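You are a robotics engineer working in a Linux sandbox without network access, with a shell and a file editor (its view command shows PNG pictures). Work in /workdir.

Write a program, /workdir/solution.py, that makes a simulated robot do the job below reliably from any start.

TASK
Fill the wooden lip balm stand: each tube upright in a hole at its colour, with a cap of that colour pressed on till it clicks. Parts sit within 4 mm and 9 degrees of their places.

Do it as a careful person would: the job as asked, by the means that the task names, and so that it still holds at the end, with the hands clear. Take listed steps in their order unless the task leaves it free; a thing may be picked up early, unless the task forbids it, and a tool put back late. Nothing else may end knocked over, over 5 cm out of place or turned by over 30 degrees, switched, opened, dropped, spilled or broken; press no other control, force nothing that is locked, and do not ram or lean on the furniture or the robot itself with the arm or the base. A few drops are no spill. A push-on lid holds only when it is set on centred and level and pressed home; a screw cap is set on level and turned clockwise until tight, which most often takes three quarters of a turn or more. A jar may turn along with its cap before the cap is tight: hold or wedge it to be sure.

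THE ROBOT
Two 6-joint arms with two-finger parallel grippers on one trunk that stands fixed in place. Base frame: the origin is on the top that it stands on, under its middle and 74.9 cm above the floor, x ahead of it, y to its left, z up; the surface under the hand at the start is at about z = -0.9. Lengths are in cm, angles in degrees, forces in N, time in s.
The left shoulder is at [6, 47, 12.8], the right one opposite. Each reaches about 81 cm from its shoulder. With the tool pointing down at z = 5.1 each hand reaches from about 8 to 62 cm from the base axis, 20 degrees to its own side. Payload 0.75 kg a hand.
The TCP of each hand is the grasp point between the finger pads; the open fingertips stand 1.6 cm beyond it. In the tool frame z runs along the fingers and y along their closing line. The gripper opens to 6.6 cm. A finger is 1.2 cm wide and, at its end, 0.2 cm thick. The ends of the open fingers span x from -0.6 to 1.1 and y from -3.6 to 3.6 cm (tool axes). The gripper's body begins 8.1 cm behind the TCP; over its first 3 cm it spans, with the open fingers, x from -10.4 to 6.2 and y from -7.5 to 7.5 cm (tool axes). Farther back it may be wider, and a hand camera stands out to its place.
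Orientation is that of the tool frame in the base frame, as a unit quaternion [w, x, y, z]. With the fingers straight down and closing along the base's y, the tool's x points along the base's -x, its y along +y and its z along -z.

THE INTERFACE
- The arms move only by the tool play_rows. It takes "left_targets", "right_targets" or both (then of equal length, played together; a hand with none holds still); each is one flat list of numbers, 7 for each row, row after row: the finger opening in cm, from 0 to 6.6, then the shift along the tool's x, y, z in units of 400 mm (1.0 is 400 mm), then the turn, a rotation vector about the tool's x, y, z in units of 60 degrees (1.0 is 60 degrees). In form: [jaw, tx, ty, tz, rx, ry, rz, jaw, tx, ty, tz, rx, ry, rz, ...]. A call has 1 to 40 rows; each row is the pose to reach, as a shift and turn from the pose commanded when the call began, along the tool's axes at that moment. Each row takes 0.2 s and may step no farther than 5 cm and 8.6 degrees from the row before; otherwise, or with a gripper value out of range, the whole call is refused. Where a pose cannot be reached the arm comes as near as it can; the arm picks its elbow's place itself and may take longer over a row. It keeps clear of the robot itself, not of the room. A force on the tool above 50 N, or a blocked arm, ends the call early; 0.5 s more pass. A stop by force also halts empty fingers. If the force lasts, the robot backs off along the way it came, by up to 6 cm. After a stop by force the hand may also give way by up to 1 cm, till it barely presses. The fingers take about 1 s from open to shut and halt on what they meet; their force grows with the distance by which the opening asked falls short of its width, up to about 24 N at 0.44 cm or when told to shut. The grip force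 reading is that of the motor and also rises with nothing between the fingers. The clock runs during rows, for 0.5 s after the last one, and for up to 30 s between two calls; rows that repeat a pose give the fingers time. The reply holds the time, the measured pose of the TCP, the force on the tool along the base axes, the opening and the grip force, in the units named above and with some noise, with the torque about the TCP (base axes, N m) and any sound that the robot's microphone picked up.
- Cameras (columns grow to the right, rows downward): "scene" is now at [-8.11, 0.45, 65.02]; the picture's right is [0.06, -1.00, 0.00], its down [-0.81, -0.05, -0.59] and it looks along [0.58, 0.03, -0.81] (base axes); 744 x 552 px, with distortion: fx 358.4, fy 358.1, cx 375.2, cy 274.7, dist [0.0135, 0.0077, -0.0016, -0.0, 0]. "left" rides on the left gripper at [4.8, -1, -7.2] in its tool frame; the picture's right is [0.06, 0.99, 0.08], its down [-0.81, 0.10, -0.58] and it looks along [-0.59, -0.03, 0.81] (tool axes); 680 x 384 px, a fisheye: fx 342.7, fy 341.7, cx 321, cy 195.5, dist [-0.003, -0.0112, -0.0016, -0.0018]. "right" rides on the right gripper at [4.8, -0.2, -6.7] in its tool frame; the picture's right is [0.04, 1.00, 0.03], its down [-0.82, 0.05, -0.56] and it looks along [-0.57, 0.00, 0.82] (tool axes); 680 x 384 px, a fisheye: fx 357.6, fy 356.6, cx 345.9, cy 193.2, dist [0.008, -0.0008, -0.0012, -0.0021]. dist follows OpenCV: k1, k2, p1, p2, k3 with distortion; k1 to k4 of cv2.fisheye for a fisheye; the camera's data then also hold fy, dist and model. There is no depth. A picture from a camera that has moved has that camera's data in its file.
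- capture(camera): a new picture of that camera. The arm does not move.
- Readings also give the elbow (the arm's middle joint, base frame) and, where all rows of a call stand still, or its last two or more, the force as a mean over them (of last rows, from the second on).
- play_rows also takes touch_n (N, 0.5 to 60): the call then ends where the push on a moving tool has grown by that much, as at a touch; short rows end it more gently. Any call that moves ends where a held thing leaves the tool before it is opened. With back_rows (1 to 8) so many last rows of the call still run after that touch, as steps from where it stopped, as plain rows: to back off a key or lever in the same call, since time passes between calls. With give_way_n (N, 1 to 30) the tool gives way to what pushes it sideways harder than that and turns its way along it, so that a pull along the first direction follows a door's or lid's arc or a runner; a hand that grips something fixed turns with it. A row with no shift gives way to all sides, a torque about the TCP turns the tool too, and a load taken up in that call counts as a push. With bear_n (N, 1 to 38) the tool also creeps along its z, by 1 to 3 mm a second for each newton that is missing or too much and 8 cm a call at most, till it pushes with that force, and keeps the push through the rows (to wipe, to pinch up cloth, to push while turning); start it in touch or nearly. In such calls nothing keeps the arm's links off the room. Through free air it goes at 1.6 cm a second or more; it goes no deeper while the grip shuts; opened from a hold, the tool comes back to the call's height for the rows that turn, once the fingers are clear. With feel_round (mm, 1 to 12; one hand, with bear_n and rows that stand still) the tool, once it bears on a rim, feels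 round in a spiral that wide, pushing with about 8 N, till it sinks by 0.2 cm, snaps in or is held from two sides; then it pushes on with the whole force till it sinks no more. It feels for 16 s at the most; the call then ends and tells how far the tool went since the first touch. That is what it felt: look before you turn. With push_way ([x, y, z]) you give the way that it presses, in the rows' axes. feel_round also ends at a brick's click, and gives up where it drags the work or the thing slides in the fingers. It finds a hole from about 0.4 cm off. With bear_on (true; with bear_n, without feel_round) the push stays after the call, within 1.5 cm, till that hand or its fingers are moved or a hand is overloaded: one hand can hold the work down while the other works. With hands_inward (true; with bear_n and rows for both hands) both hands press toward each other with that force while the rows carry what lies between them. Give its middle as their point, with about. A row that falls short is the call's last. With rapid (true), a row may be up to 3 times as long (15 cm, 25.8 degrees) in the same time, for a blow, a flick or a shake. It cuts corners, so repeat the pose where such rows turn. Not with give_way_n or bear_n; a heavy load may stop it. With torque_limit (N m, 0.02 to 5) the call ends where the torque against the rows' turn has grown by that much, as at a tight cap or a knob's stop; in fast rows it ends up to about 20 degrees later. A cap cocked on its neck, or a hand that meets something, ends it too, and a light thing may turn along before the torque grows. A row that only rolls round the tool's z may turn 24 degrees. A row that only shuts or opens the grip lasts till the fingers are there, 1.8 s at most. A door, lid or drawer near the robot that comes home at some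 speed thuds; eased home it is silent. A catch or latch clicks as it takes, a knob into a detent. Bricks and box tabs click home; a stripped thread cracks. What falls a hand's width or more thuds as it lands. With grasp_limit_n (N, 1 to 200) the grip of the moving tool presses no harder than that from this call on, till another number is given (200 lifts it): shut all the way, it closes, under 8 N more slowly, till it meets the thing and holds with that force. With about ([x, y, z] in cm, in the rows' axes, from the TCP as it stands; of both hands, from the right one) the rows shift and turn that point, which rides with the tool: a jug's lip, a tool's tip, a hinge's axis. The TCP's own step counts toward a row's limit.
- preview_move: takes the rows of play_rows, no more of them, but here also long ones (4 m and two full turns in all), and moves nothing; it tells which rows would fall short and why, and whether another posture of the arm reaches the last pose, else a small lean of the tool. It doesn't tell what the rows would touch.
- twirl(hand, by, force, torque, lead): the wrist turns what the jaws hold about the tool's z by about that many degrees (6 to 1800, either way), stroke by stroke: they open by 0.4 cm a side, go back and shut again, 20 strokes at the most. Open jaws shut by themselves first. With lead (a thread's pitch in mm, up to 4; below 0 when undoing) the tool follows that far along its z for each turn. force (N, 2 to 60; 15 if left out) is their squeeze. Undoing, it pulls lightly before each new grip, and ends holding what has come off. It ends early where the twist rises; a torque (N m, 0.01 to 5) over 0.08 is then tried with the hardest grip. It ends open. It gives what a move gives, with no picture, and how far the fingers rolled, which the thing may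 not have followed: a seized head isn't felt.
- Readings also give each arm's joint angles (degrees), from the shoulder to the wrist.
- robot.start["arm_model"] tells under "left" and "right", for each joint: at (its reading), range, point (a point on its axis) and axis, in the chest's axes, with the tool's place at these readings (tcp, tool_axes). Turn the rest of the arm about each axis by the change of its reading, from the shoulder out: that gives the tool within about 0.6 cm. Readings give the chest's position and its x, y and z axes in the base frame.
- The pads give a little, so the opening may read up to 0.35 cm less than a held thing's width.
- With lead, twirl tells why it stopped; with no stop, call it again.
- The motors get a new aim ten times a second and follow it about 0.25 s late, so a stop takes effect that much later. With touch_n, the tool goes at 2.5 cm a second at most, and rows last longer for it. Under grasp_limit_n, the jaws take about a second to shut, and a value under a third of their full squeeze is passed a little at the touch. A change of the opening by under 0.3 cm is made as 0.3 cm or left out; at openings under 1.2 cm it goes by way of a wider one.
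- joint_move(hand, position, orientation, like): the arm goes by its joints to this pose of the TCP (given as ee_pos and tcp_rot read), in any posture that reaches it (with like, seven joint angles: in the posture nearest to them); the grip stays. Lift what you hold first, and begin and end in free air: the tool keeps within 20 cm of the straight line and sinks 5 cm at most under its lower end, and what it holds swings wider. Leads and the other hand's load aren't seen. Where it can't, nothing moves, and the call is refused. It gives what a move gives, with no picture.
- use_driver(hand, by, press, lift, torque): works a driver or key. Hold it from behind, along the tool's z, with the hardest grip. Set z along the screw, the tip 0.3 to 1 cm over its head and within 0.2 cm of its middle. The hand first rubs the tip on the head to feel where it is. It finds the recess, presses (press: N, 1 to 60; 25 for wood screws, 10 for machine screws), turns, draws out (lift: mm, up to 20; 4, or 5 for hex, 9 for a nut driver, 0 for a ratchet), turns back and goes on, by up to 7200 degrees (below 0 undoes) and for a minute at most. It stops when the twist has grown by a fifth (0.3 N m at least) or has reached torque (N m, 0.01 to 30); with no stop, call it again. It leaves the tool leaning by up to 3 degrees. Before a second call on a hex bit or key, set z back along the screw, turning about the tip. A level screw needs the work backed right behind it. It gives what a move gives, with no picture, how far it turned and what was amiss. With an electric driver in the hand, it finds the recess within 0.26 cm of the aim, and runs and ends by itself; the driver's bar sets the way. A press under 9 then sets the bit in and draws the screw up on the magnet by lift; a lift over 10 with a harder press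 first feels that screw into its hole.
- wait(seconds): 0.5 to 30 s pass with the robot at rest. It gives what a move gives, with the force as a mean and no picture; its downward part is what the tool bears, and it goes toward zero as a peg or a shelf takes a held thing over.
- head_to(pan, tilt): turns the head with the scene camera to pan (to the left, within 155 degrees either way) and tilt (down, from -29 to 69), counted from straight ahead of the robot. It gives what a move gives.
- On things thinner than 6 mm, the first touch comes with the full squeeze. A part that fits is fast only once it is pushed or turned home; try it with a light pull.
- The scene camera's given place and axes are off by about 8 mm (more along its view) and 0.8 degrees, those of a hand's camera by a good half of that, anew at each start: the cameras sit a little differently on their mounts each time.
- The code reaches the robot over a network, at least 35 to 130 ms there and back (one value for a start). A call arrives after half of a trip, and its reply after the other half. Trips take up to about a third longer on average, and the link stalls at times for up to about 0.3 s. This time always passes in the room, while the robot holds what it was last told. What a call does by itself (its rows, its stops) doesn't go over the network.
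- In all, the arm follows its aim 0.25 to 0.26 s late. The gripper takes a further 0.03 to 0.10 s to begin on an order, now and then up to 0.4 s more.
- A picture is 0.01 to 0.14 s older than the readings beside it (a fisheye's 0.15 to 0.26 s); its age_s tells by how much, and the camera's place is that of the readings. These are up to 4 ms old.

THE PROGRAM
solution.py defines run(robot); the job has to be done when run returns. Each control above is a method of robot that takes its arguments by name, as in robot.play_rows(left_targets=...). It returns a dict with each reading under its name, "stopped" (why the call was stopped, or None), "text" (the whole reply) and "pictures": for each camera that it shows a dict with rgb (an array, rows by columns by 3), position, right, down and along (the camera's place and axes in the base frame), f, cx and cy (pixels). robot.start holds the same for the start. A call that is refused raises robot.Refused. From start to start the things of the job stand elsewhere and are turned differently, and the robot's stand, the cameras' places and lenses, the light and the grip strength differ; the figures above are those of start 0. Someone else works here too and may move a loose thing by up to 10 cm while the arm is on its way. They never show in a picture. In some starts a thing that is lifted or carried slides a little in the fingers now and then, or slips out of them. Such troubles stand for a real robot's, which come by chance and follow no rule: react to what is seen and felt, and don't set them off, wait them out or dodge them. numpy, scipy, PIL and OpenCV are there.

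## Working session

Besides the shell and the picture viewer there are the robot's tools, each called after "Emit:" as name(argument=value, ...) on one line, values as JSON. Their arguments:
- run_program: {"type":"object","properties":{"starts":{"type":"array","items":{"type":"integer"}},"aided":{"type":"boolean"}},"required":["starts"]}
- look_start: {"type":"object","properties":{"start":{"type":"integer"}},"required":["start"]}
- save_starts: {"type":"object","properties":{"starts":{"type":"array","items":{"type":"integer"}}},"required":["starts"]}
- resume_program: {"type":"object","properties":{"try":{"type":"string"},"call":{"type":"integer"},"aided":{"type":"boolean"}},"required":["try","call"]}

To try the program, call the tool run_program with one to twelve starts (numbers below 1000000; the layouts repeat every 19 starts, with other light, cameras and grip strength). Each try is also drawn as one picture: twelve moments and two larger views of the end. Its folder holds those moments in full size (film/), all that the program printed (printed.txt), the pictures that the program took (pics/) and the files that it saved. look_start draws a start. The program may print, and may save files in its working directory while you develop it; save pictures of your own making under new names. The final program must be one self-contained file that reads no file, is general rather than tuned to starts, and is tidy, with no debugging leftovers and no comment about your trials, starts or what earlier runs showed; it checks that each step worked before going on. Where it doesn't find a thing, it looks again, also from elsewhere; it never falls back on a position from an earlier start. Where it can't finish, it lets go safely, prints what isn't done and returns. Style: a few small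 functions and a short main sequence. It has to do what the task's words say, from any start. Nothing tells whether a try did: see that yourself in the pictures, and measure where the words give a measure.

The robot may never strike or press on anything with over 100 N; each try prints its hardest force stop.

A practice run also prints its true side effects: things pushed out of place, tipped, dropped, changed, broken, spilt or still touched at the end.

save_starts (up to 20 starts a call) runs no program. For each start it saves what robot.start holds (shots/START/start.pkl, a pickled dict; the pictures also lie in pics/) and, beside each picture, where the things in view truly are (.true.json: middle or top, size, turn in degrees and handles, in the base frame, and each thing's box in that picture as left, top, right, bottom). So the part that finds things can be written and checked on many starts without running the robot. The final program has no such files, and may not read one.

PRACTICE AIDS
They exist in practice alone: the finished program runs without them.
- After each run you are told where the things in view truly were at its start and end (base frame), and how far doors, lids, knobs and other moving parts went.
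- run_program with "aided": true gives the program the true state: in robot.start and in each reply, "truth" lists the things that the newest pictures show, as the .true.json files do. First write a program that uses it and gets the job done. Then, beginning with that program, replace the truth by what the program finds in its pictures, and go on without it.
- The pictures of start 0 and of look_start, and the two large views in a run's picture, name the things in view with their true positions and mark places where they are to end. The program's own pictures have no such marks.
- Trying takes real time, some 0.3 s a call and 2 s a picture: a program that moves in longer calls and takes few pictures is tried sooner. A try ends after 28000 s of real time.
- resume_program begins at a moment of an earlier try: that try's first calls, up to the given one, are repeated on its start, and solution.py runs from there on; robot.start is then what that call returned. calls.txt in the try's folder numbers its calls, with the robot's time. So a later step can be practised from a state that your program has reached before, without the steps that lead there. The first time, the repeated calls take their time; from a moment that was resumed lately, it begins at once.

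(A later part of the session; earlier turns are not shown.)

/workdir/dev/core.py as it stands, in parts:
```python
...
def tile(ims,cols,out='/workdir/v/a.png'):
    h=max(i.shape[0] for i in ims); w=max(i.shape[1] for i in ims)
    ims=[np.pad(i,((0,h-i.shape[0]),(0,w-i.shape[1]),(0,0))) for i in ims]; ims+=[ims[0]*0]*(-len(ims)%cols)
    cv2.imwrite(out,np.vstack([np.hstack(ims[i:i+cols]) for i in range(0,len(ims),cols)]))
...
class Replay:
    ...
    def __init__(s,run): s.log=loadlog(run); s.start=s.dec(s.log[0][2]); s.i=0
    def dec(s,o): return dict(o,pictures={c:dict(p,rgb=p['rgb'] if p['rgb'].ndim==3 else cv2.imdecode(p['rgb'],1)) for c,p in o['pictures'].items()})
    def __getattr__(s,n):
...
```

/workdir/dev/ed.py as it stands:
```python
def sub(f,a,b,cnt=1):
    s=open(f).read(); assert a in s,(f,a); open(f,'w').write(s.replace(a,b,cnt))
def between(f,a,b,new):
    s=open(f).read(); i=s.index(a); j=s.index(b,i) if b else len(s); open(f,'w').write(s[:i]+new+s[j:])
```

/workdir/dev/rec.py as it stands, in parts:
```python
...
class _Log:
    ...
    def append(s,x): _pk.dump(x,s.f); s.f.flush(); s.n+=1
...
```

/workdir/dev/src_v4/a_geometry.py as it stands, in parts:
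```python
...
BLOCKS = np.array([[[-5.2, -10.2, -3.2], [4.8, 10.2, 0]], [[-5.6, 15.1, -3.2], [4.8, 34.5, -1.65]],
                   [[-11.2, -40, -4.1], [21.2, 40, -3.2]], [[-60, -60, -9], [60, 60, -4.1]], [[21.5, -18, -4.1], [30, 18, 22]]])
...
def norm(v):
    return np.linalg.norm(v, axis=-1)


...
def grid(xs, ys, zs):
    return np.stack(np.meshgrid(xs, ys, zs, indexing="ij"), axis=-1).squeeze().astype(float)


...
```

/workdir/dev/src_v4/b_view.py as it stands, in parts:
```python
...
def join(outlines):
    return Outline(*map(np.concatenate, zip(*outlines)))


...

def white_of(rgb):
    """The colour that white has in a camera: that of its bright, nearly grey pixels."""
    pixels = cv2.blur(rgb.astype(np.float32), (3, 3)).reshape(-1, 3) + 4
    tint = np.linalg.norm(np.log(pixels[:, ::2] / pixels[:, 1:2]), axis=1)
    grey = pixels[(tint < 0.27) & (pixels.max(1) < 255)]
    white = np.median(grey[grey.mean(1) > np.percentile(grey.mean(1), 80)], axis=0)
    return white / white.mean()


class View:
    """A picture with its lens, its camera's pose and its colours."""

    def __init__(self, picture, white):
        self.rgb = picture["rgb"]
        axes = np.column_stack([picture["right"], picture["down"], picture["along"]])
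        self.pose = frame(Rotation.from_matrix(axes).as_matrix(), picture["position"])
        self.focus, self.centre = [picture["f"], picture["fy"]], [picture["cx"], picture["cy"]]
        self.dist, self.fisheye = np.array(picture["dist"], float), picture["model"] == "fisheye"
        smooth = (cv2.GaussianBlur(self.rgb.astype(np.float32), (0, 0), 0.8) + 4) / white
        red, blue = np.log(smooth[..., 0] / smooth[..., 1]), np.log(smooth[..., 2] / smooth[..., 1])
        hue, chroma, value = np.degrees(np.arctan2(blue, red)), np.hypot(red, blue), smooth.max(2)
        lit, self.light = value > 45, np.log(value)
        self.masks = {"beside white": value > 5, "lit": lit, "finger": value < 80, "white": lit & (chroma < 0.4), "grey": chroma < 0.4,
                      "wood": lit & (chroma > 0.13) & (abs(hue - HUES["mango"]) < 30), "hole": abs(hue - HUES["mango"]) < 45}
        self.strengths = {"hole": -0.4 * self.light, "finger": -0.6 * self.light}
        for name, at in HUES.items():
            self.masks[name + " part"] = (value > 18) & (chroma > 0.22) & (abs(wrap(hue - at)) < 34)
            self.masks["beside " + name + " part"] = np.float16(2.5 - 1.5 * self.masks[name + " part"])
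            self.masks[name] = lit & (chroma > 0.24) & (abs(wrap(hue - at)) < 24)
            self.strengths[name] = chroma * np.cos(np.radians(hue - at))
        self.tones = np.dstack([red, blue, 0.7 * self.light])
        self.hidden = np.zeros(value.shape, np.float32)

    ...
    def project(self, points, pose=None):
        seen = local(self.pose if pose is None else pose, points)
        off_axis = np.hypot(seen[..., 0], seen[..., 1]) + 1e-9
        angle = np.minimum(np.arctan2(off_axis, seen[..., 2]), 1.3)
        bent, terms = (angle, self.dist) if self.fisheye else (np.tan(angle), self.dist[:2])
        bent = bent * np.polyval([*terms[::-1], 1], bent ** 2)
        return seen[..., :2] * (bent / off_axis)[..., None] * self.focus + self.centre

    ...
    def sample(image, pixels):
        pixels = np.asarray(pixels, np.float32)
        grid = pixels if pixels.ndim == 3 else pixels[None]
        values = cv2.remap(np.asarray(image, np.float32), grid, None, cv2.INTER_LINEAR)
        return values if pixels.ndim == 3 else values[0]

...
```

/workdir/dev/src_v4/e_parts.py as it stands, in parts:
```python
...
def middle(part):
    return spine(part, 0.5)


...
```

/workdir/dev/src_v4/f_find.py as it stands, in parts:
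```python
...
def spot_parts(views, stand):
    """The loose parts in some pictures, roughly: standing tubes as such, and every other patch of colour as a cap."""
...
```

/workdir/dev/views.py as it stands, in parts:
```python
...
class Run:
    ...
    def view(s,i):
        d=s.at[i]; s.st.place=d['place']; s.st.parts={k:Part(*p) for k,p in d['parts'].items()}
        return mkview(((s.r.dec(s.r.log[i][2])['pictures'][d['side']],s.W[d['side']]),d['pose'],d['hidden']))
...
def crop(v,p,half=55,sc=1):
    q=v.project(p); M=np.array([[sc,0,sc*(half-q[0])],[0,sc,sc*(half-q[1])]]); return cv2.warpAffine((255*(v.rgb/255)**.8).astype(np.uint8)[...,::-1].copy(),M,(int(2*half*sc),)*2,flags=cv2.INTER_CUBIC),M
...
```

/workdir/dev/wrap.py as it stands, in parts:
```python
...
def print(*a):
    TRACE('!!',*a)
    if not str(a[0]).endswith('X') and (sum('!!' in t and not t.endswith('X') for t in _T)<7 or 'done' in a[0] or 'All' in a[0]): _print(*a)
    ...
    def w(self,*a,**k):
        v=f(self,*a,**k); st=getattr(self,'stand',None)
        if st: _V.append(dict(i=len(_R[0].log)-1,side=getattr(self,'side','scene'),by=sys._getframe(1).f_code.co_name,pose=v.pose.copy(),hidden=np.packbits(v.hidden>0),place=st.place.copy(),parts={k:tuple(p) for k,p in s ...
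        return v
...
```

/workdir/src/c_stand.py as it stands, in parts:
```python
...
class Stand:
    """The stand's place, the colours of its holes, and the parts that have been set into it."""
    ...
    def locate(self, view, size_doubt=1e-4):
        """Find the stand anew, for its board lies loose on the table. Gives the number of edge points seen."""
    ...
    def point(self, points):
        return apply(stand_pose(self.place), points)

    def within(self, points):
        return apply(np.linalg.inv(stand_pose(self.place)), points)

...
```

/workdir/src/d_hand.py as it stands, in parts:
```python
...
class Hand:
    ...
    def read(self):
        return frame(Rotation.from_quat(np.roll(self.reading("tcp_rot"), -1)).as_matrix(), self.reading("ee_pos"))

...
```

```bash
cd /workdir && cat > dev/starts.py <<'EOF'
exec(open('/workdir/dev/core.py').read())
def starts():
    out={}
    for f in glob.glob('/workdir/shots/*/start.pkl'): out[int(f.split('/')[-2])]=pickle.load(open(f,'rb'))
    for f in sorted(glob.glob('/workdir/runs/*/log.pks')):
        s=int(f.split('/')[-2].split('start')[1])
        if s not in out: out[s]=Replay.dec(None,pickle.load(open(f,'rb'))[2])
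    return dict(sorted(out.items()))
EOF
cat > dev/t44.py <<'EOF'
exec(open('/workdir/dev/starts.py').read())
def white2(rgb):
    pixels=cv2.blur(rgb.astype(np.float32),(3,3)).reshape(-1,3)+4
    pixels=pixels[pixels.max(1)<255]; b=pixels[pixels.min(1)>np.percentile(pixels.min(1),88)]; w=np.median(b,0); return w/w.mean()
S=starts(); L=[]; t=lambda w:np.log(w[::2]/w[1])
for s,d in S.items():
    for c,p in d['pictures'].items():
        a,b=t(white_of(p['rgb'])),t(white2(p['rgb'])); L.append((norm(a-b),norm(b),s,c,a,b,(p['rgb'].max(2)>252).mean(),np.percentile(p['rgb'].mean(2),95)))
print(len(S)); ims=[]
pick=sorted(L,key=lambda l:-l[0])[:8]+sorted(L,key=lambda l:-l[1])[:10]+sorted(L,key=lambda l:-l[6])[:5]+sorted(L,key=lambda l:l[7])[:5]; seen=set()
for l in pick:
    if l[2:4] in seen: continue
    seen.add(l[2:4]); print(l[2],l[3],l[4],l[5],round(l[6],2),round(l[7])); im=cv2.resize(S[l[2]]['pictures'][l[3]]['rgb'][...,::-1],(260,170),interpolation=cv2.INTER_AREA); cv2.putText(im,f'{l[2]} {l[3]}',(3,14),0,.5,(0,255,255)); ims.append(im)
tile(ims,5)
EOF
python3 dev/t44.py
```

```text
81
120 scene [ 0.23 -0.12] [ 0.25 -0.27] 0.12 218
155 right [-0.07 -0.06] [ 0.04 -0.06] 0.0 188
102 right [ 0.01 -0.06] [ 0.07 -0.05] 0.0 173
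174 right [-0.2   0.12] [-0.16  0.13] 0.03 210
211 left [-0.05  0.02] [-0.02  0.02] 0.0 169
235 right [-0.   -0.14] [ 0.02 -0.17] 0.01 212
134 right [-0.06  0.08] [-0.09  0.08] 0.0 207
136 right [ 0.07 -0.11] [ 0.11 -0.11] 0.0 151
213 left [ 0.13 -0.22] [ 0.13 -0.24] 0.0 169
152 left [ 0.04 -0.22] [ 0.04 -0.22] 0.0 134
2 left [ 0.02 -0.21] [ 0.02 -0.21] 0.0 179
3 left [ 0.16 -0.12] [ 0.16 -0.12] 0.1 225
173 right [ 0.02 -0.18] [ 0.03 -0.19] 0.0 201
214 right [-0.07 -0.17] [-0.07 -0.17] 0.0 214
251 scene [ 0.06 -0.16] [ 0.06 -0.16] 0.0 214
231 left [-0.03 -0.14] [-0.04 -0.14] 0.16 250
195 left [-0.02 -0.12] [-0.03 -0.12] 0.15 249
137 scene [ 0.07 -0.07] [ 0.06 -0.07] 0.14 247
133 scene [-0.03  0.08] [-0.03  0.08] 0.12 246
97 right [ 0.09 -0.04] [ 0.12 -0.05] 0.0 140
0 right [-0.07 -0.04] [-0.07 -0.04] 0.0 141
156 right [-0.06 -0.01] [-0.07 -0.01] 0.0 141
195 scene [ 0.08 -0.15] [ 0.07 -0.15] 0.0 147
```

View /workdir/v/a.png

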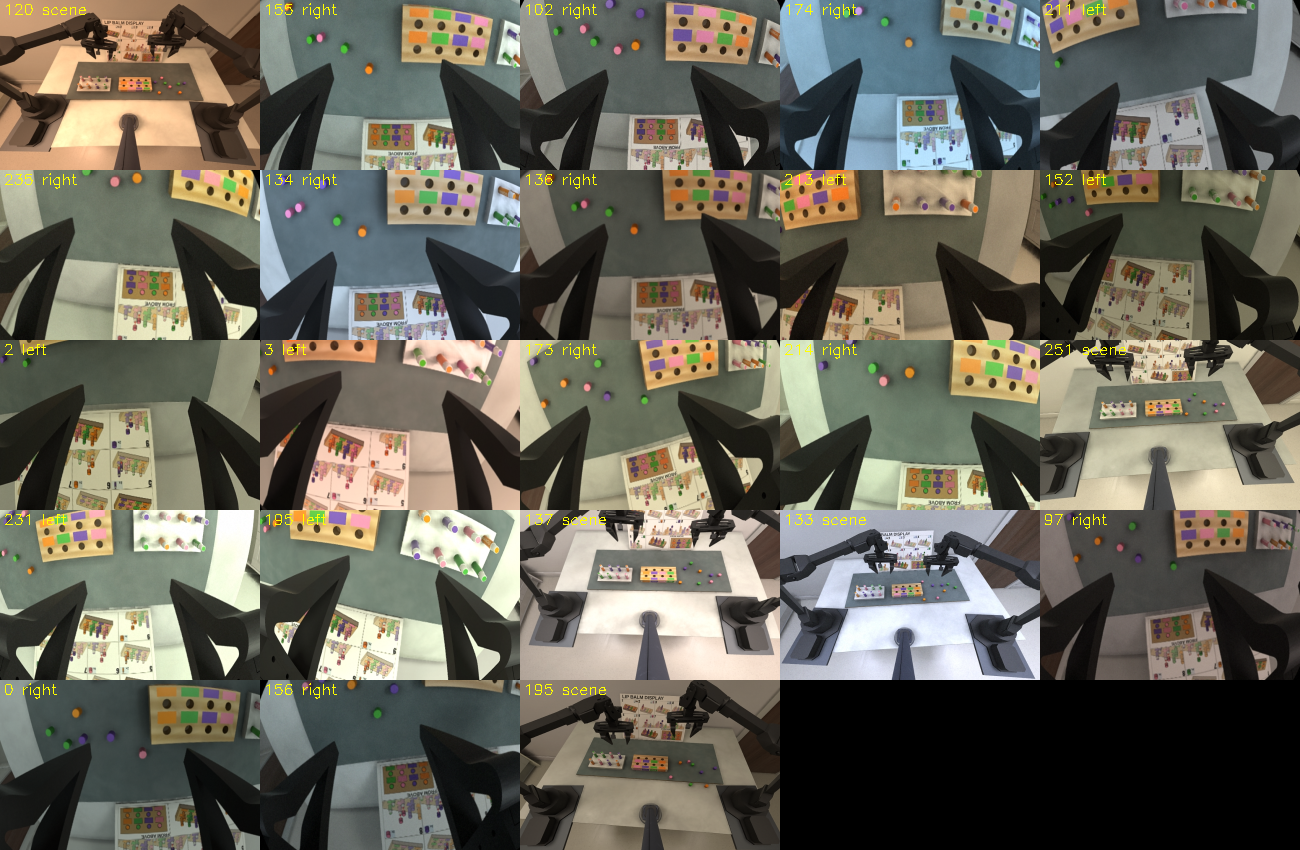

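```bash
cd /workdir && python3 - <<'EOF'
exec(open('dev/ed.py').read())
f='src/b_view.py'
between(f,'def white_of','class View','''def white_of(rgb):
    """The colour that white has in a camera: that of its bright pixels whose tint is near that of the palest."""
    pixels = cv2.blur(rgb.astype(np.float32), (3, 3)).reshape(-1, 3) + 4
    pixels = pixels[pixels.max(1) < 255]
    tints, paleness = np.log(pixels[:, ::2] / pixels[:, 1:2]), pixels.min(1)
    grey = pixels[norm(tints - np.median(tints[paleness > np.percentile(paleness, 90)], axis=0)) < 0.2]
    white = np.median(grey[grey.mean(1) > np.percentile(grey.mean(1), 80)], axis=0)
    return white / white.mean()


''')
sub(f,'smooth = (cv2.GaussianBlur(self.rgb.astype(np.float32), (0, 0), 0.8) + 4) / white','smooth = np.minimum((cv2.GaussianBlur(self.rgb.astype(np.float32), (0, 0), 0.8) + 4) / white, 280 / white.max())')
EOF
cat > dev/t45.py <<'EOF'
exec(open('/workdir/dev/starts.py').read())
import os
S=starts(); cols={}; E=[]
for s,d in S.items():
    p=d['pictures']['scene']; v=View(p,white_of(p['rgb'])); st=Stand(v); n=st.locate(v,.04); E.append(n); c=''.join(x[0] for x in st.colours); ok=cols.setdefault(s%19,c)==c
    P=spot_parts([v],st); code=''.join(p.colour[0].upper() if p.kind=='tube' else p.colour[0] for p in P)
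    if not ok or n<200 or code!='RRrrVVvvLLllMMmm': print(s,s%19,n,c,ok,code,[(p.colour[0],*st.within(middle(p))[:2].round().astype(int).tolist()) for p in P if p.kind=='cap' and st.within(middle(p))[1]>-10])
print(sorted(E)[:5])
t=lambda w:np.log(w[::2]/w[1])
for s,c in((120,'scene'),(155,'right'),(102,'right'),(174,'right'),(211,'left'),(213,'left'),(136,'right')): print(s,t(white_of(S[s]['pictures'][c]['rgb'])),end=' ')
EOF
python3 dev/t45.py
```

```text
157 5 297 rrvvllmm True RRrrVVvvLLllMMMmm []
[np.int64(250), np.int64(256), np.int64(260), np.int64(262), np.int64(264)]
120 [ 0.25 -0.27] 155 [-0.08 -0.05] 102 [ 0.01 -0.07] 174 [-0.22  0.13] 211 [-0.05  0.03] 213 [ 0.13 -0.23] 136 [ 0.08 -0.11] 
```

```bash
cd /workdir
cat > dev/t46.py <<'EOF'
exec(open('/workdir/dev/starts.py').read())
S=starts(); ims=[]
for s in (0,1,2,3,4,157,6,7):
    p=S[s]['pictures']['scene']; v=View(p,white_of(p['rgb'])); st=Stand(v); st.locate(v,.04)
    G=grid(np.arange(90,-30,-.4),np.arange(66,-66,-.4),-.6); im=v.sample(v.rgb,v.project(G)).astype(np.uint8)[...,::-1].copy(); P=lambda q:(int((66-q[1])/.4),int((90-q[0])/.4))
    for x in (-20,0,20,40,60,80):
        for y in (-60,-40,-20,0,20,40,60): cv2.circle(im,P([x,y]),1,(0,0,255),-1)
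    B=BLOCKS[4]; cv2.polylines(im,[np.array([P(st.point([B[i,0],B[j,1],0])) for i,j in((0,0),(0,1),(1,1),(1,0))])],True,(255,255,0))
    if s==157: print([(p.kind,st.within(middle(p))) for p in spot_parts([v],st) if p.colour=='mango'])
    ims.append(im)
tile(ims,4)
EOF
python3 dev/t46.py
```

```text
[('tube', array([-3.25, 32.  ,  0.47])), ('tube', array([-3.  , 18.  ,  0.47])), ('tube', array([20.25, 14.  ,  0.47])), ('cap', array([  2.  , -17.75,  -2.39])), ('cap', array([-13.  , -31.  ,  -3.29]))]
```

View /workdir/v/a.png

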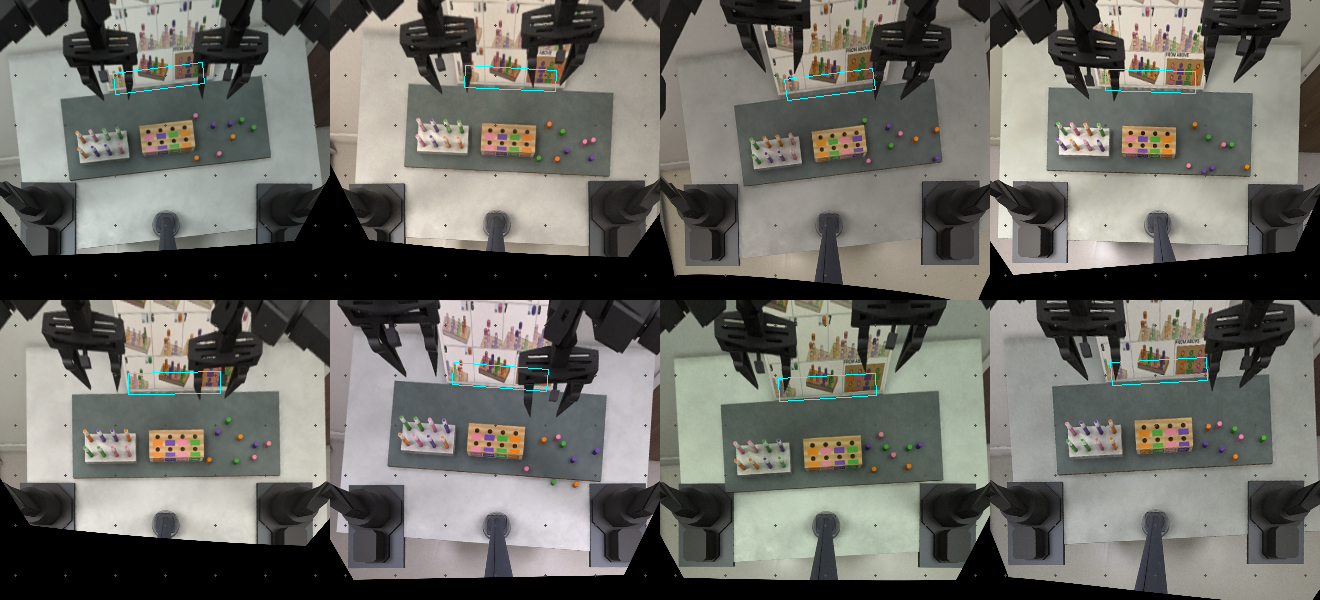

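```bash
cd /workdir && cat > dev/t47.py <<'EOF'
exec(open('/workdir/dev/views.py').read())
from scipy.optimize import least_squares
R=Run('017_start120'); v=R.view(78); st=R.st
f=lambda p:(v.project(st.point([[p[0],p[4]+p[1],-4.1],[p[0],p[4]-p[1],-4.1],[p[2],p[4]+p[1],p[3]],[p[2],p[4]-p[1],p[3]]]))-[[305,202],[465,203],[293,64],[485,68]]).ravel()
r=least_squares(f,[24,18,30,20,0]); print(r.x,r.fun)
ims=[]
for run in ('017_start120','017_start115','017_start116','017_start117','017_start119','017_start121'):
    R=Run(run); d=[d for d in R.V if d['side']=='scene'][-1]; v=R.view(d['i']); st=R.st; p=r.x
    im,M=crop(v,st.point([24,0,4]),110,2); q=v.project(st.point([[p[0],p[1],-4.1],[p[0],-p[1],-4.1],[p[2],-p[1],p[3]],[p[2],p[1],p[3]]]))
    cv2.polylines(im,[(np.c_[q,np.ones(4)]@M.T).astype(np.int32)],True,(255,0,0)); ims.append(im)
tile(ims,3)
EOF
python3 dev/t47.py; grep -A4 "^1131" runs/017_start120/trace.txt | cut -c1-120; awk '$1>=1120 && $1<=1140' runs/017_start120/trace.txt | cut -c1-120
```

```text
[22.34 20.71 39.45 19.27 -0.15] [ 0.33 -0.04  0.24  0.04 -0.31  1.58 -0.23 -1.58]
1121 !! cap 4: X
1123 ===== cap 3
1124 loose RrvvllMMMMMmmmmm [27.78 -0.55  3.5   1.27  1.04]
1130 seated [-0.07  0.16 -0.21 -0.32  0.39 -0.  ] [0.12 0.1  0.16] 0.12
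1132 ===== cap 3
1133 loose RrvvllMMMMMmmmmm [27.78 -0.55  3.5   1.25  1.04]
1133 found cap [20.25 12.   -2.38] [0.3, 0.0]
1139 recognise cap rose [21.02 11.81 -2.38] 90 0.86
1139 !! cap 4: the cap cannot be reached
```

View /workdir/v/a.png

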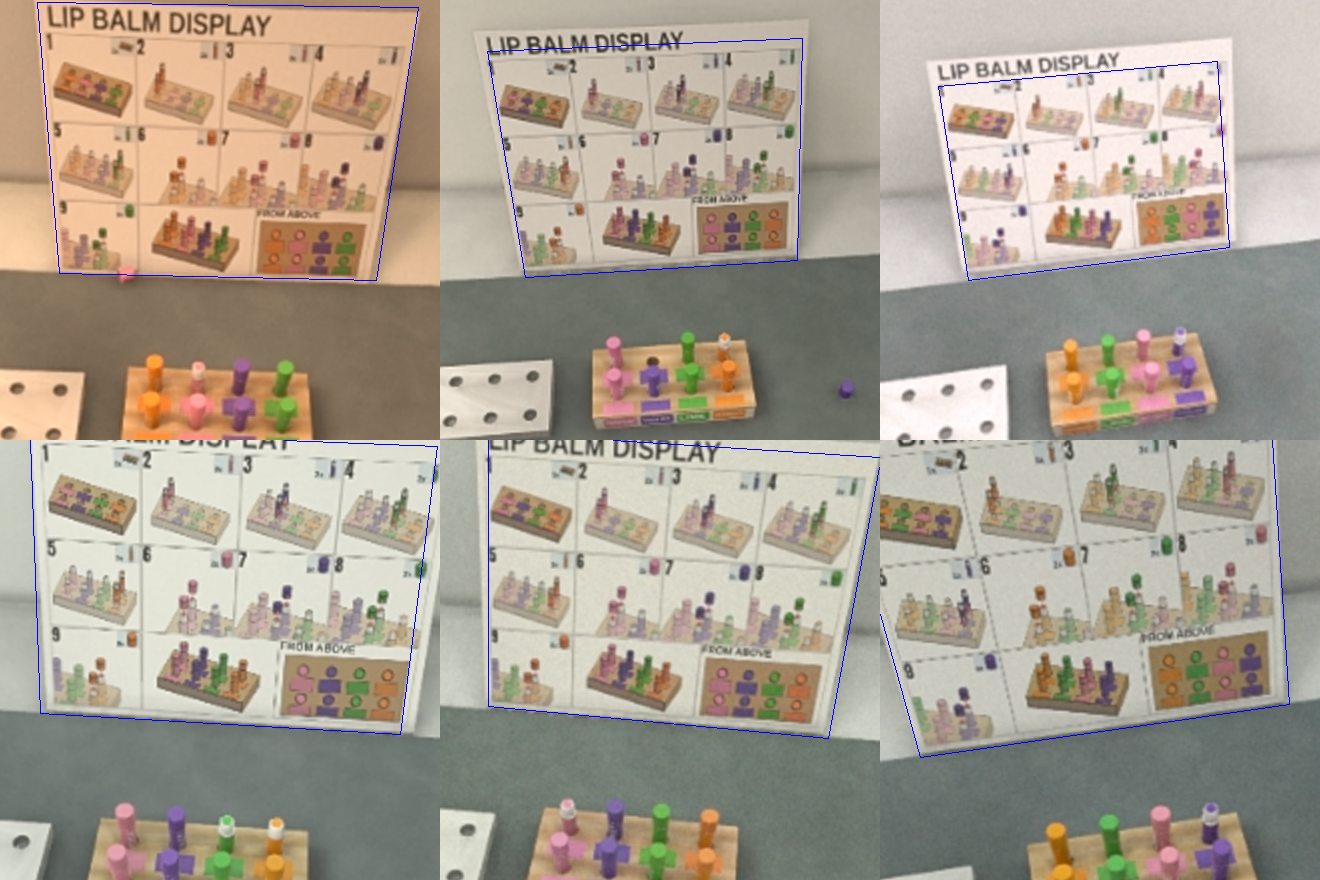

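```bash
cd /workdir && ls -la && wc -l src/*.py dev/*.py && cat src/a_geometry.py src/b_view.py
```

```text
total 116
drwxr-xr-x  9 agent agent  4096 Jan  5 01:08 .
drwxr-xr-x 22 root  root   4096 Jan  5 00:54 ..
drwxr-xr-x  6 agent agent  4096 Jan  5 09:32 dev
drwxr-xr-x  2 agent agent  4096 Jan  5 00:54 pics
drwxr-xr-x 68 agent agent  4096 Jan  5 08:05 runs
drwxr-xr-x 70 agent agent  4096 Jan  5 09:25 shots
-rw-r--r--  1 agent agent 75135 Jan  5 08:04 solution.py
drwxr-xr-x  2 agent agent  4096 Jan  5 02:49 src
drwxr-xr-x  3 agent agent  4096 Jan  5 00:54 start0
drwxr-xr-x  2 agent agent  4096 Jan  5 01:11 v
   113 src/a_geometry.py
   154 src/b_view.py
   102 src/c_stand.py
   257 src/d_hand.py
    95 src/e_parts.py
   131 src/f_find.py
   169 src/g_plan.py
   394 src/h_job.py
    11 dev/b1.py
    68 dev/b2.py
    20 dev/col.py
    71 dev/core.py
    16 dev/data.py
    14 dev/dump.py
    29 dev/e1.py
    29 dev/e10.py
    18 dev/e11.py
    23 dev/e12.py
    17 dev/e13.py
    28 dev/e14.py
    27 dev/e2.py
    19 dev/e3.py
    12 dev/e4.py
    30 dev/e5.py
    17 dev/e6.py
    66 dev/e7.py
    19 dev/e8.py
    43 dev/e9.py
     4 dev/ed.py
    14 dev/f1.py
    40 dev/f2.py
    29 dev/f3.py
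    30 dev/g1.py
    23 dev/g2.py
    22 dev/k1.py
     9 dev/k2.py
    33 dev/lib0.py
    15 dev/mont.py
     7 dev/path.py
    11 dev/pic.py
     9 dev/q1.py
    14 dev/q2.py
     9 dev/q3.py
    16 dev/rec.py
     7 dev/rows.py
     8 dev/starts.py
    10 dev/sum.py
    10 dev/t1.py
     5 dev/t10.py
     7 dev/t11.py
    19 dev/t12.py
     3 dev/t13.py
    14 dev/t14.py
    14 dev/t15.py
     4 dev/t16.py
    19 dev/t17.py
    12 dev/t18.py
     6 dev/t19.py
    31 dev/t2.py
    20 dev/t20.py
    18 dev/t21.py
    11 dev/t22.py
    15 dev/t23.py
    19 dev/t24.py
    10 dev/t25.py
    12 dev/t26.py
    26 dev/t27.py
    11 dev/t28.py
    17 dev/t29.py
    26 dev/t3.py
    17 dev/t30.py
    20 dev/t31.py
    19 dev/t32.py
     7 dev/t33.py
    27 dev/t34.py
    14 dev/t35.py
    13 dev/t36.py
    10 dev/t37.py
    12 dev/t38.py
    23 dev/t39.py
    26 dev/t4.py
    12 dev/t40.py
    18 dev/t41.py
    15 dev/t42.py
     7 dev/t43.py
    14 dev/t44.py
    10 dev/t45.py
    11 dev/t46.py
    11 dev/t47.py
     6 dev/t5.py
    17 dev/t6.py
     9 dev/t7.py
    11 dev/t8.py
    14 dev/t9.py
    21 dev/views.py
    35 dev/vis0.py
    23 dev/wrap.py
  3053 total
"""Fill the lip balm stand: the left hand sets the tubes, the right hand presses the caps on.

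Lengths are in cm and angles in degrees. Poses are 4 x 4 matrices in the base frame.
"""
import re
import time
from collections import namedtuple
from contextlib import suppress
from functools import cache
from itertools import product

import cv2
import numpy as np
from scipy import ndimage
from scipy.spatial.distance import cdist
from scipy.spatial.transform import Rotation

UP = np.array([0.0, 0.0, 1.0])
HEADINGS = range(-180, 180, 15)
LEVEL_WAYS = np.array([[np.cos(heading), np.sin(heading), 0] for heading in np.radians(HEADINGS)])

# Hues as directions in the plane of log(red / green) and log(blue / green).
HUES = {"rose": 22, "violet": 70, "lime": -133, "mango": -60}

# The kit's proportions. Its actual size is measured on the stand.
PITCH, STAND_HEIGHT, HOLE_RADIUS = 4.6, 3.2, 0.82
LABEL_HALF_WIDTH, LABEL_SPANS = 1.82, ((-5.05, -3.51), (-1.01, 1.115))
LENGTH, RADIUS = {"tube": 6.27, "cap": 1.8, "hole": 2.04}, {"tube": 0.755, "cap": 0.83}
NECK_LENGTH, NECK_RADIUS, BALM_RADIUS, WRAP_SPAN, CAP_BEVEL = 1.3, 0.66, 0.534, (1.475, 5.47), 0.05
HOLES = np.array([[(row - 0.5) * PITCH, (1.5 - column) * PITCH, 0] for column in range(4) for row in range(2)])
# The stand, the tray, the work board, the table and the leaflet in the stand's frame, each by two opposite corners.
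BLOCKS = np.array([[[-5.2, -10.2, -3.2], [4.8, 10.2, 0]], [[-5.6, 15.1, -3.2], [4.8, 34.5, -1.65]],
                   [[-11.2, -40, -4.1], [21.2, 40, -3.2]], [[-60, -60, -9], [60, 60, -4.1]], [[21.5, -18, -4.1], [30, 18, 22]]])
# How far a part goes into or over its seat.
OVERLAP = {"tube": 2.04, "cap": 1.28}

# The middle of the fingertips in the tool frame.
TIP = np.array([0.25, 0.0, 1.6])


# ---------------------------------------------------------------- geometry

def unit(v):
    return v / (np.linalg.norm(v, axis=-1, keepdims=True) + 1e-12)


def turn(vector):
    return Rotation.from_rotvec(vector, degrees=True).as_matrix()


def norm(v):
    return np.linalg.norm(v, axis=-1)


def frame(axes, origin):
    pose = np.eye(4)
    pose[:3, :3], pose[:3, 3] = axes, origin
    return pose


def apply(pose, points):
    return np.asarray(points) @ pose[:3, :3].T + pose[:3, 3]


def local(pose, points):
    return (np.asarray(points) - pose[:3, 3]) @ pose[:3, :3]


def nudge(pose, step):
    """The pose shifted by step[:3] and turned about its origin by step[3:]."""
    return frame(turn(step[3:]) @ pose[:3, :3], pose[:3, 3] + step[:3])


def gap(start, goal):
    """The step that nudges start onto goal."""
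    spin = Rotation.from_matrix(goal[:3, :3] @ start[:3, :3].T).as_rotvec(degrees=True)
    return np.r_[goal[:3, 3] - start[:3, 3], spin]


def shifted(pose, shift):
    return frame(pose[:3, :3], pose[:3, 3] + shift)


def tool_axes(heading, lean):
    """Fingers that point down, leaning toward the heading, and close on a level line."""
    return turn(heading * UP) @ turn([0, 180 - lean, 0])


def axes_along(axis):
    """Axes whose z is this axis and whose y is level."""
    return turn(heading_of(axis) * UP) @ turn([0, tilt_of(axis), 0])


def tilt_of(v):
    return np.degrees(np.arctan2(norm(v[:2]), v[2]))


def heading_of(v):
    return np.degrees(np.arctan2(v[1], v[0]))


def grid(xs, ys, zs):
    return np.stack(np.meshgrid(xs, ys, zs, indexing="ij"), axis=-1).squeeze().astype(float)


def cloud(xs, ys, zs):
    return grid(xs, ys, zs).reshape(-1, 3)


def wrap(angle):
    return (angle + 180) % 360 - 180


# ---------------------------------------------------------------- pictures

# Points on a thing's edges, each edge's direction, and what lies inside and outside of it.
# Seen from the camera, an edge runs anticlockwise round its inside.
Outline = namedtuple("Outline", "points along inside outside")


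def edge(points, along, inside, outside):
    count = len(points)
    return Outline(points, np.broadcast_to(along, (count, 3)), np.full(count, inside), np.full(count, outside))


def line(start, end, count, inside, outside):
    start, end = np.asarray(start, float), np.asarray(end, float)
    shares = np.linspace(0, 1, count + 2)[1:-1, None]
    return edge(start + shares * (end - start), unit(end - start), inside, outside)


def arc(centre, axis, first, radius, angles, inside, outside):
    angles = np.radians(angles)[:, None]
    spokes = np.cos(angles) * first + np.sin(angles) * np.cross(axis, first)
    return edge(centre + radius * spokes, np.cross(axis, spokes), inside, outside)


def join(outlines):
    return Outline(*map(np.concatenate, zip(*outlines)))


def placed(pose, outline):
    return outline._replace(points=apply(pose, outline.points), along=outline.along @ pose[:3, :3].T)


def white_of(rgb):
    """The colour that white has in a camera: that of its bright pixels whose tint is near that of the palest."""
    pixels = cv2.blur(rgb.astype(np.float32), (3, 3)).reshape(-1, 3) + 4
    pixels = pixels[pixels.max(1) < 255]
    tints, paleness = np.log(pixels[:, ::2] / pixels[:, 1:2]), pixels.min(1)
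    grey = pixels[norm(tints - np.median(tints[paleness > np.percentile(paleness, 90)], axis=0)) < 0.2]
    white = np.median(grey[grey.mean(1) > np.percentile(grey.mean(1), 80)], axis=0)
    return white / white.mean()


class View:
    """A picture with its lens, its camera's pose and its colours."""

    def __init__(self, picture, white):
        self.rgb = picture["rgb"]
        axes = np.column_stack([picture["right"], picture["down"], picture["along"]])
        self.pose = frame(Rotation.from_matrix(axes).as_matrix(), picture["position"])
        self.focus, self.centre = [picture["f"], picture["fy"]], [picture["cx"], picture["cy"]]
        self.dist, self.fisheye = np.array(picture["dist"], float), picture["model"] == "fisheye"
        smooth = np.minimum((cv2.GaussianBlur(self.rgb.astype(np.float32), (0, 0), 0.8) + 4) / white, 280 / white.max())
        red, blue = np.log(smooth[..., 0] / smooth[..., 1]), np.log(smooth[..., 2] / smooth[..., 1])
        hue, chroma, value = np.degrees(np.arctan2(blue, red)), np.hypot(red, blue), smooth.max(2)
        lit, self.light = value > 45, np.log(value)
        self.masks = {"beside white": value > 5, "lit": lit, "finger": value < 80, "white": lit & (chroma < 0.4), "grey": chroma < 0.4,
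                      "wood": lit & (chroma > 0.13) & (abs(hue - HUES["mango"]) < 30), "hole": abs(hue - HUES["mango"]) < 45}
        self.strengths = {"hole": -0.4 * self.light, "finger": -0.6 * self.light}
        for name, at in HUES.items():
            self.masks[name + " part"] = (value > 18) & (chroma > 0.22) & (abs(wrap(hue - at)) < 34)
            self.masks["beside " + name + " part"] = np.float16(2.5 - 1.5 * self.masks[name + " part"])
            self.masks[name] = lit & (chroma > 0.24) & (abs(wrap(hue - at)) < 24)
            self.strengths[name] = chroma * np.cos(np.radians(hue - at))
        self.tones = np.dstack([red, blue, 0.7 * self.light])
        self.hidden = np.zeros(value.shape, np.float32)

    @property
    def eye(self):
        return self.pose[:3, 3]

    def project(self, points, pose=None):
        seen = local(self.pose if pose is None else pose, points)
        off_axis = np.hypot(seen[..., 0], seen[..., 1]) + 1e-9
        angle = np.minimum(np.arctan2(off_axis, seen[..., 2]), 1.3)
        bent, terms = (angle, self.dist) if self.fisheye else (np.tan(angle), self.dist[:2])
        bent = bent * np.polyval([*terms[::-1], 1], bent ** 2)
        return seen[..., :2] * (bent / off_axis)[..., None] * self.focus + self.centre

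    @staticmethod
    def sample(image, pixels):
        pixels = np.asarray(pixels, np.float32)
        grid = pixels if pixels.ndim == 3 else pixels[None]
        values = cv2.remap(np.asarray(image, np.float32), grid, None, cv2.INTER_LINEAR)
        return values if pixels.ndim == 3 else values[0]

    def cover(self, bodies):
        """The pixels that some small convex bodies cover."""
        mask = np.zeros_like(self.hidden)
        for corners in bodies:
            if unit(corners.mean(0) - self.eye) @ self.pose[:3, 2] > 0.3:
                cv2.fillConvexPoly(mask, cv2.convexHull(self.project(corners).round().astype(np.int32)), 1)
        return mask

    def hide(self, bodies):
        self.hidden = self.hidden + self.cover(bodies)
        return self

    def normals(self, outline, pose):
        along = self.project(outline.points + 0.01 * outline.along, pose) - self.project(outline.points, pose)
        return unit(along[:, ::-1] * [-1, 1])

    def find_edges(self, outline, pose, reach):
        """The picture's edges within reach pixels of an outline: places, normals and which were found."""
        pixels, normals = self.project(outline.points, pose), self.normals(outline, pose)
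        steps = np.arange(-reach - 3, reach + 3.1, 0.5)
        probes = pixels[:, None] + steps[:, None] * normals[:, None]
        score = np.ones((len(pixels), len(steps) - 12))
        for name in set(outline.inside):
            own = outline.inside == name
            tones = self.sample(self.strengths.get(name, self.tones), probes[own])
            drop = tones[:, 3:-9] - tones[:, 9:-3]
            score[own] *= drop if name in self.strengths else np.linalg.norm(drop, axis=2)
            score[own] *= self.sample(self.masks[name], probes[own])[:, :-12]
        for name in set(outline.outside):
            own = outline.outside == name
            score[own] *= self.sample(self.masks[name], probes[own])[:, 11:-1]
        best = (score * (1 - 0.5 * (steps[6:-6] / reach) ** 2)).argmax(1)
        each = np.arange(len(pixels))
        found = (score[each, best] > 0.12) & (best > 0) & (best < score.shape[1] - 1)
        colours = self.sample(self.rgb, probes)[each[:, None], best[:, None] + np.arange(1, 12)]
        rise = np.einsum("nkc,nc->nk", np.diff(colours, axis=1), colours[:, -1] - colours[:, 0]).clip(1e-3) ** 2
        offset = steps[best + 6] + rise @ (np.arange(10) - 4.5) / 2 / rise.sum(1)
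        places = pixels + offset[:, None] * normals
        return places, normals, found & (self.sample(self.hidden, places + normals) == 0)


Fit = namedtuple("Fit", "values covariance matched")


def fit_edges(views, model, prior, covariance, reaches, start=None):
    """Lay model(view, values) = (outline, camera pose) onto the edges in the views, narrowing the search."""
    firmness, values = np.linalg.inv(covariance), np.array(prior if start is None else start, float)
    for reach in reaches:
        targets, normals, found = map(np.concatenate, zip(*[view.find_edges(*model(view, values), reach) for view in views]))

        def misses(trial):
            shapes = [model(view, trial) for view in views]
            pixels = np.vstack([view.project(outline.points, pose) for view, (outline, pose) in zip(views, shapes)])
            return ((pixels - targets) * normals).sum(1)

        miss, step = misses(values), np.zeros(len(values))
        slopes = np.column_stack([(misses(values + small) - miss) / 1e-5 for small in 1e-5 * np.eye(len(values))])
        for scale in np.geomspace(reach, 0.6 + reach / 6, 8):
            trusted = slopes.T * found / (1 + ((miss + slopes @ step) / scale) ** 2) ** 2 / (1 + reach / 5) ** 2
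            information = trusted @ slopes + firmness
            step = -np.linalg.solve(information, trusted @ miss + firmness @ (values - prior))
        values = values + step
    return Fit(values, np.linalg.inv(information), (found & (abs(misses(values)) < 1.2)).reshape(len(views), -1))


def spread(*deviations):
    return np.diag(np.square(np.hstack(deviations)))
```

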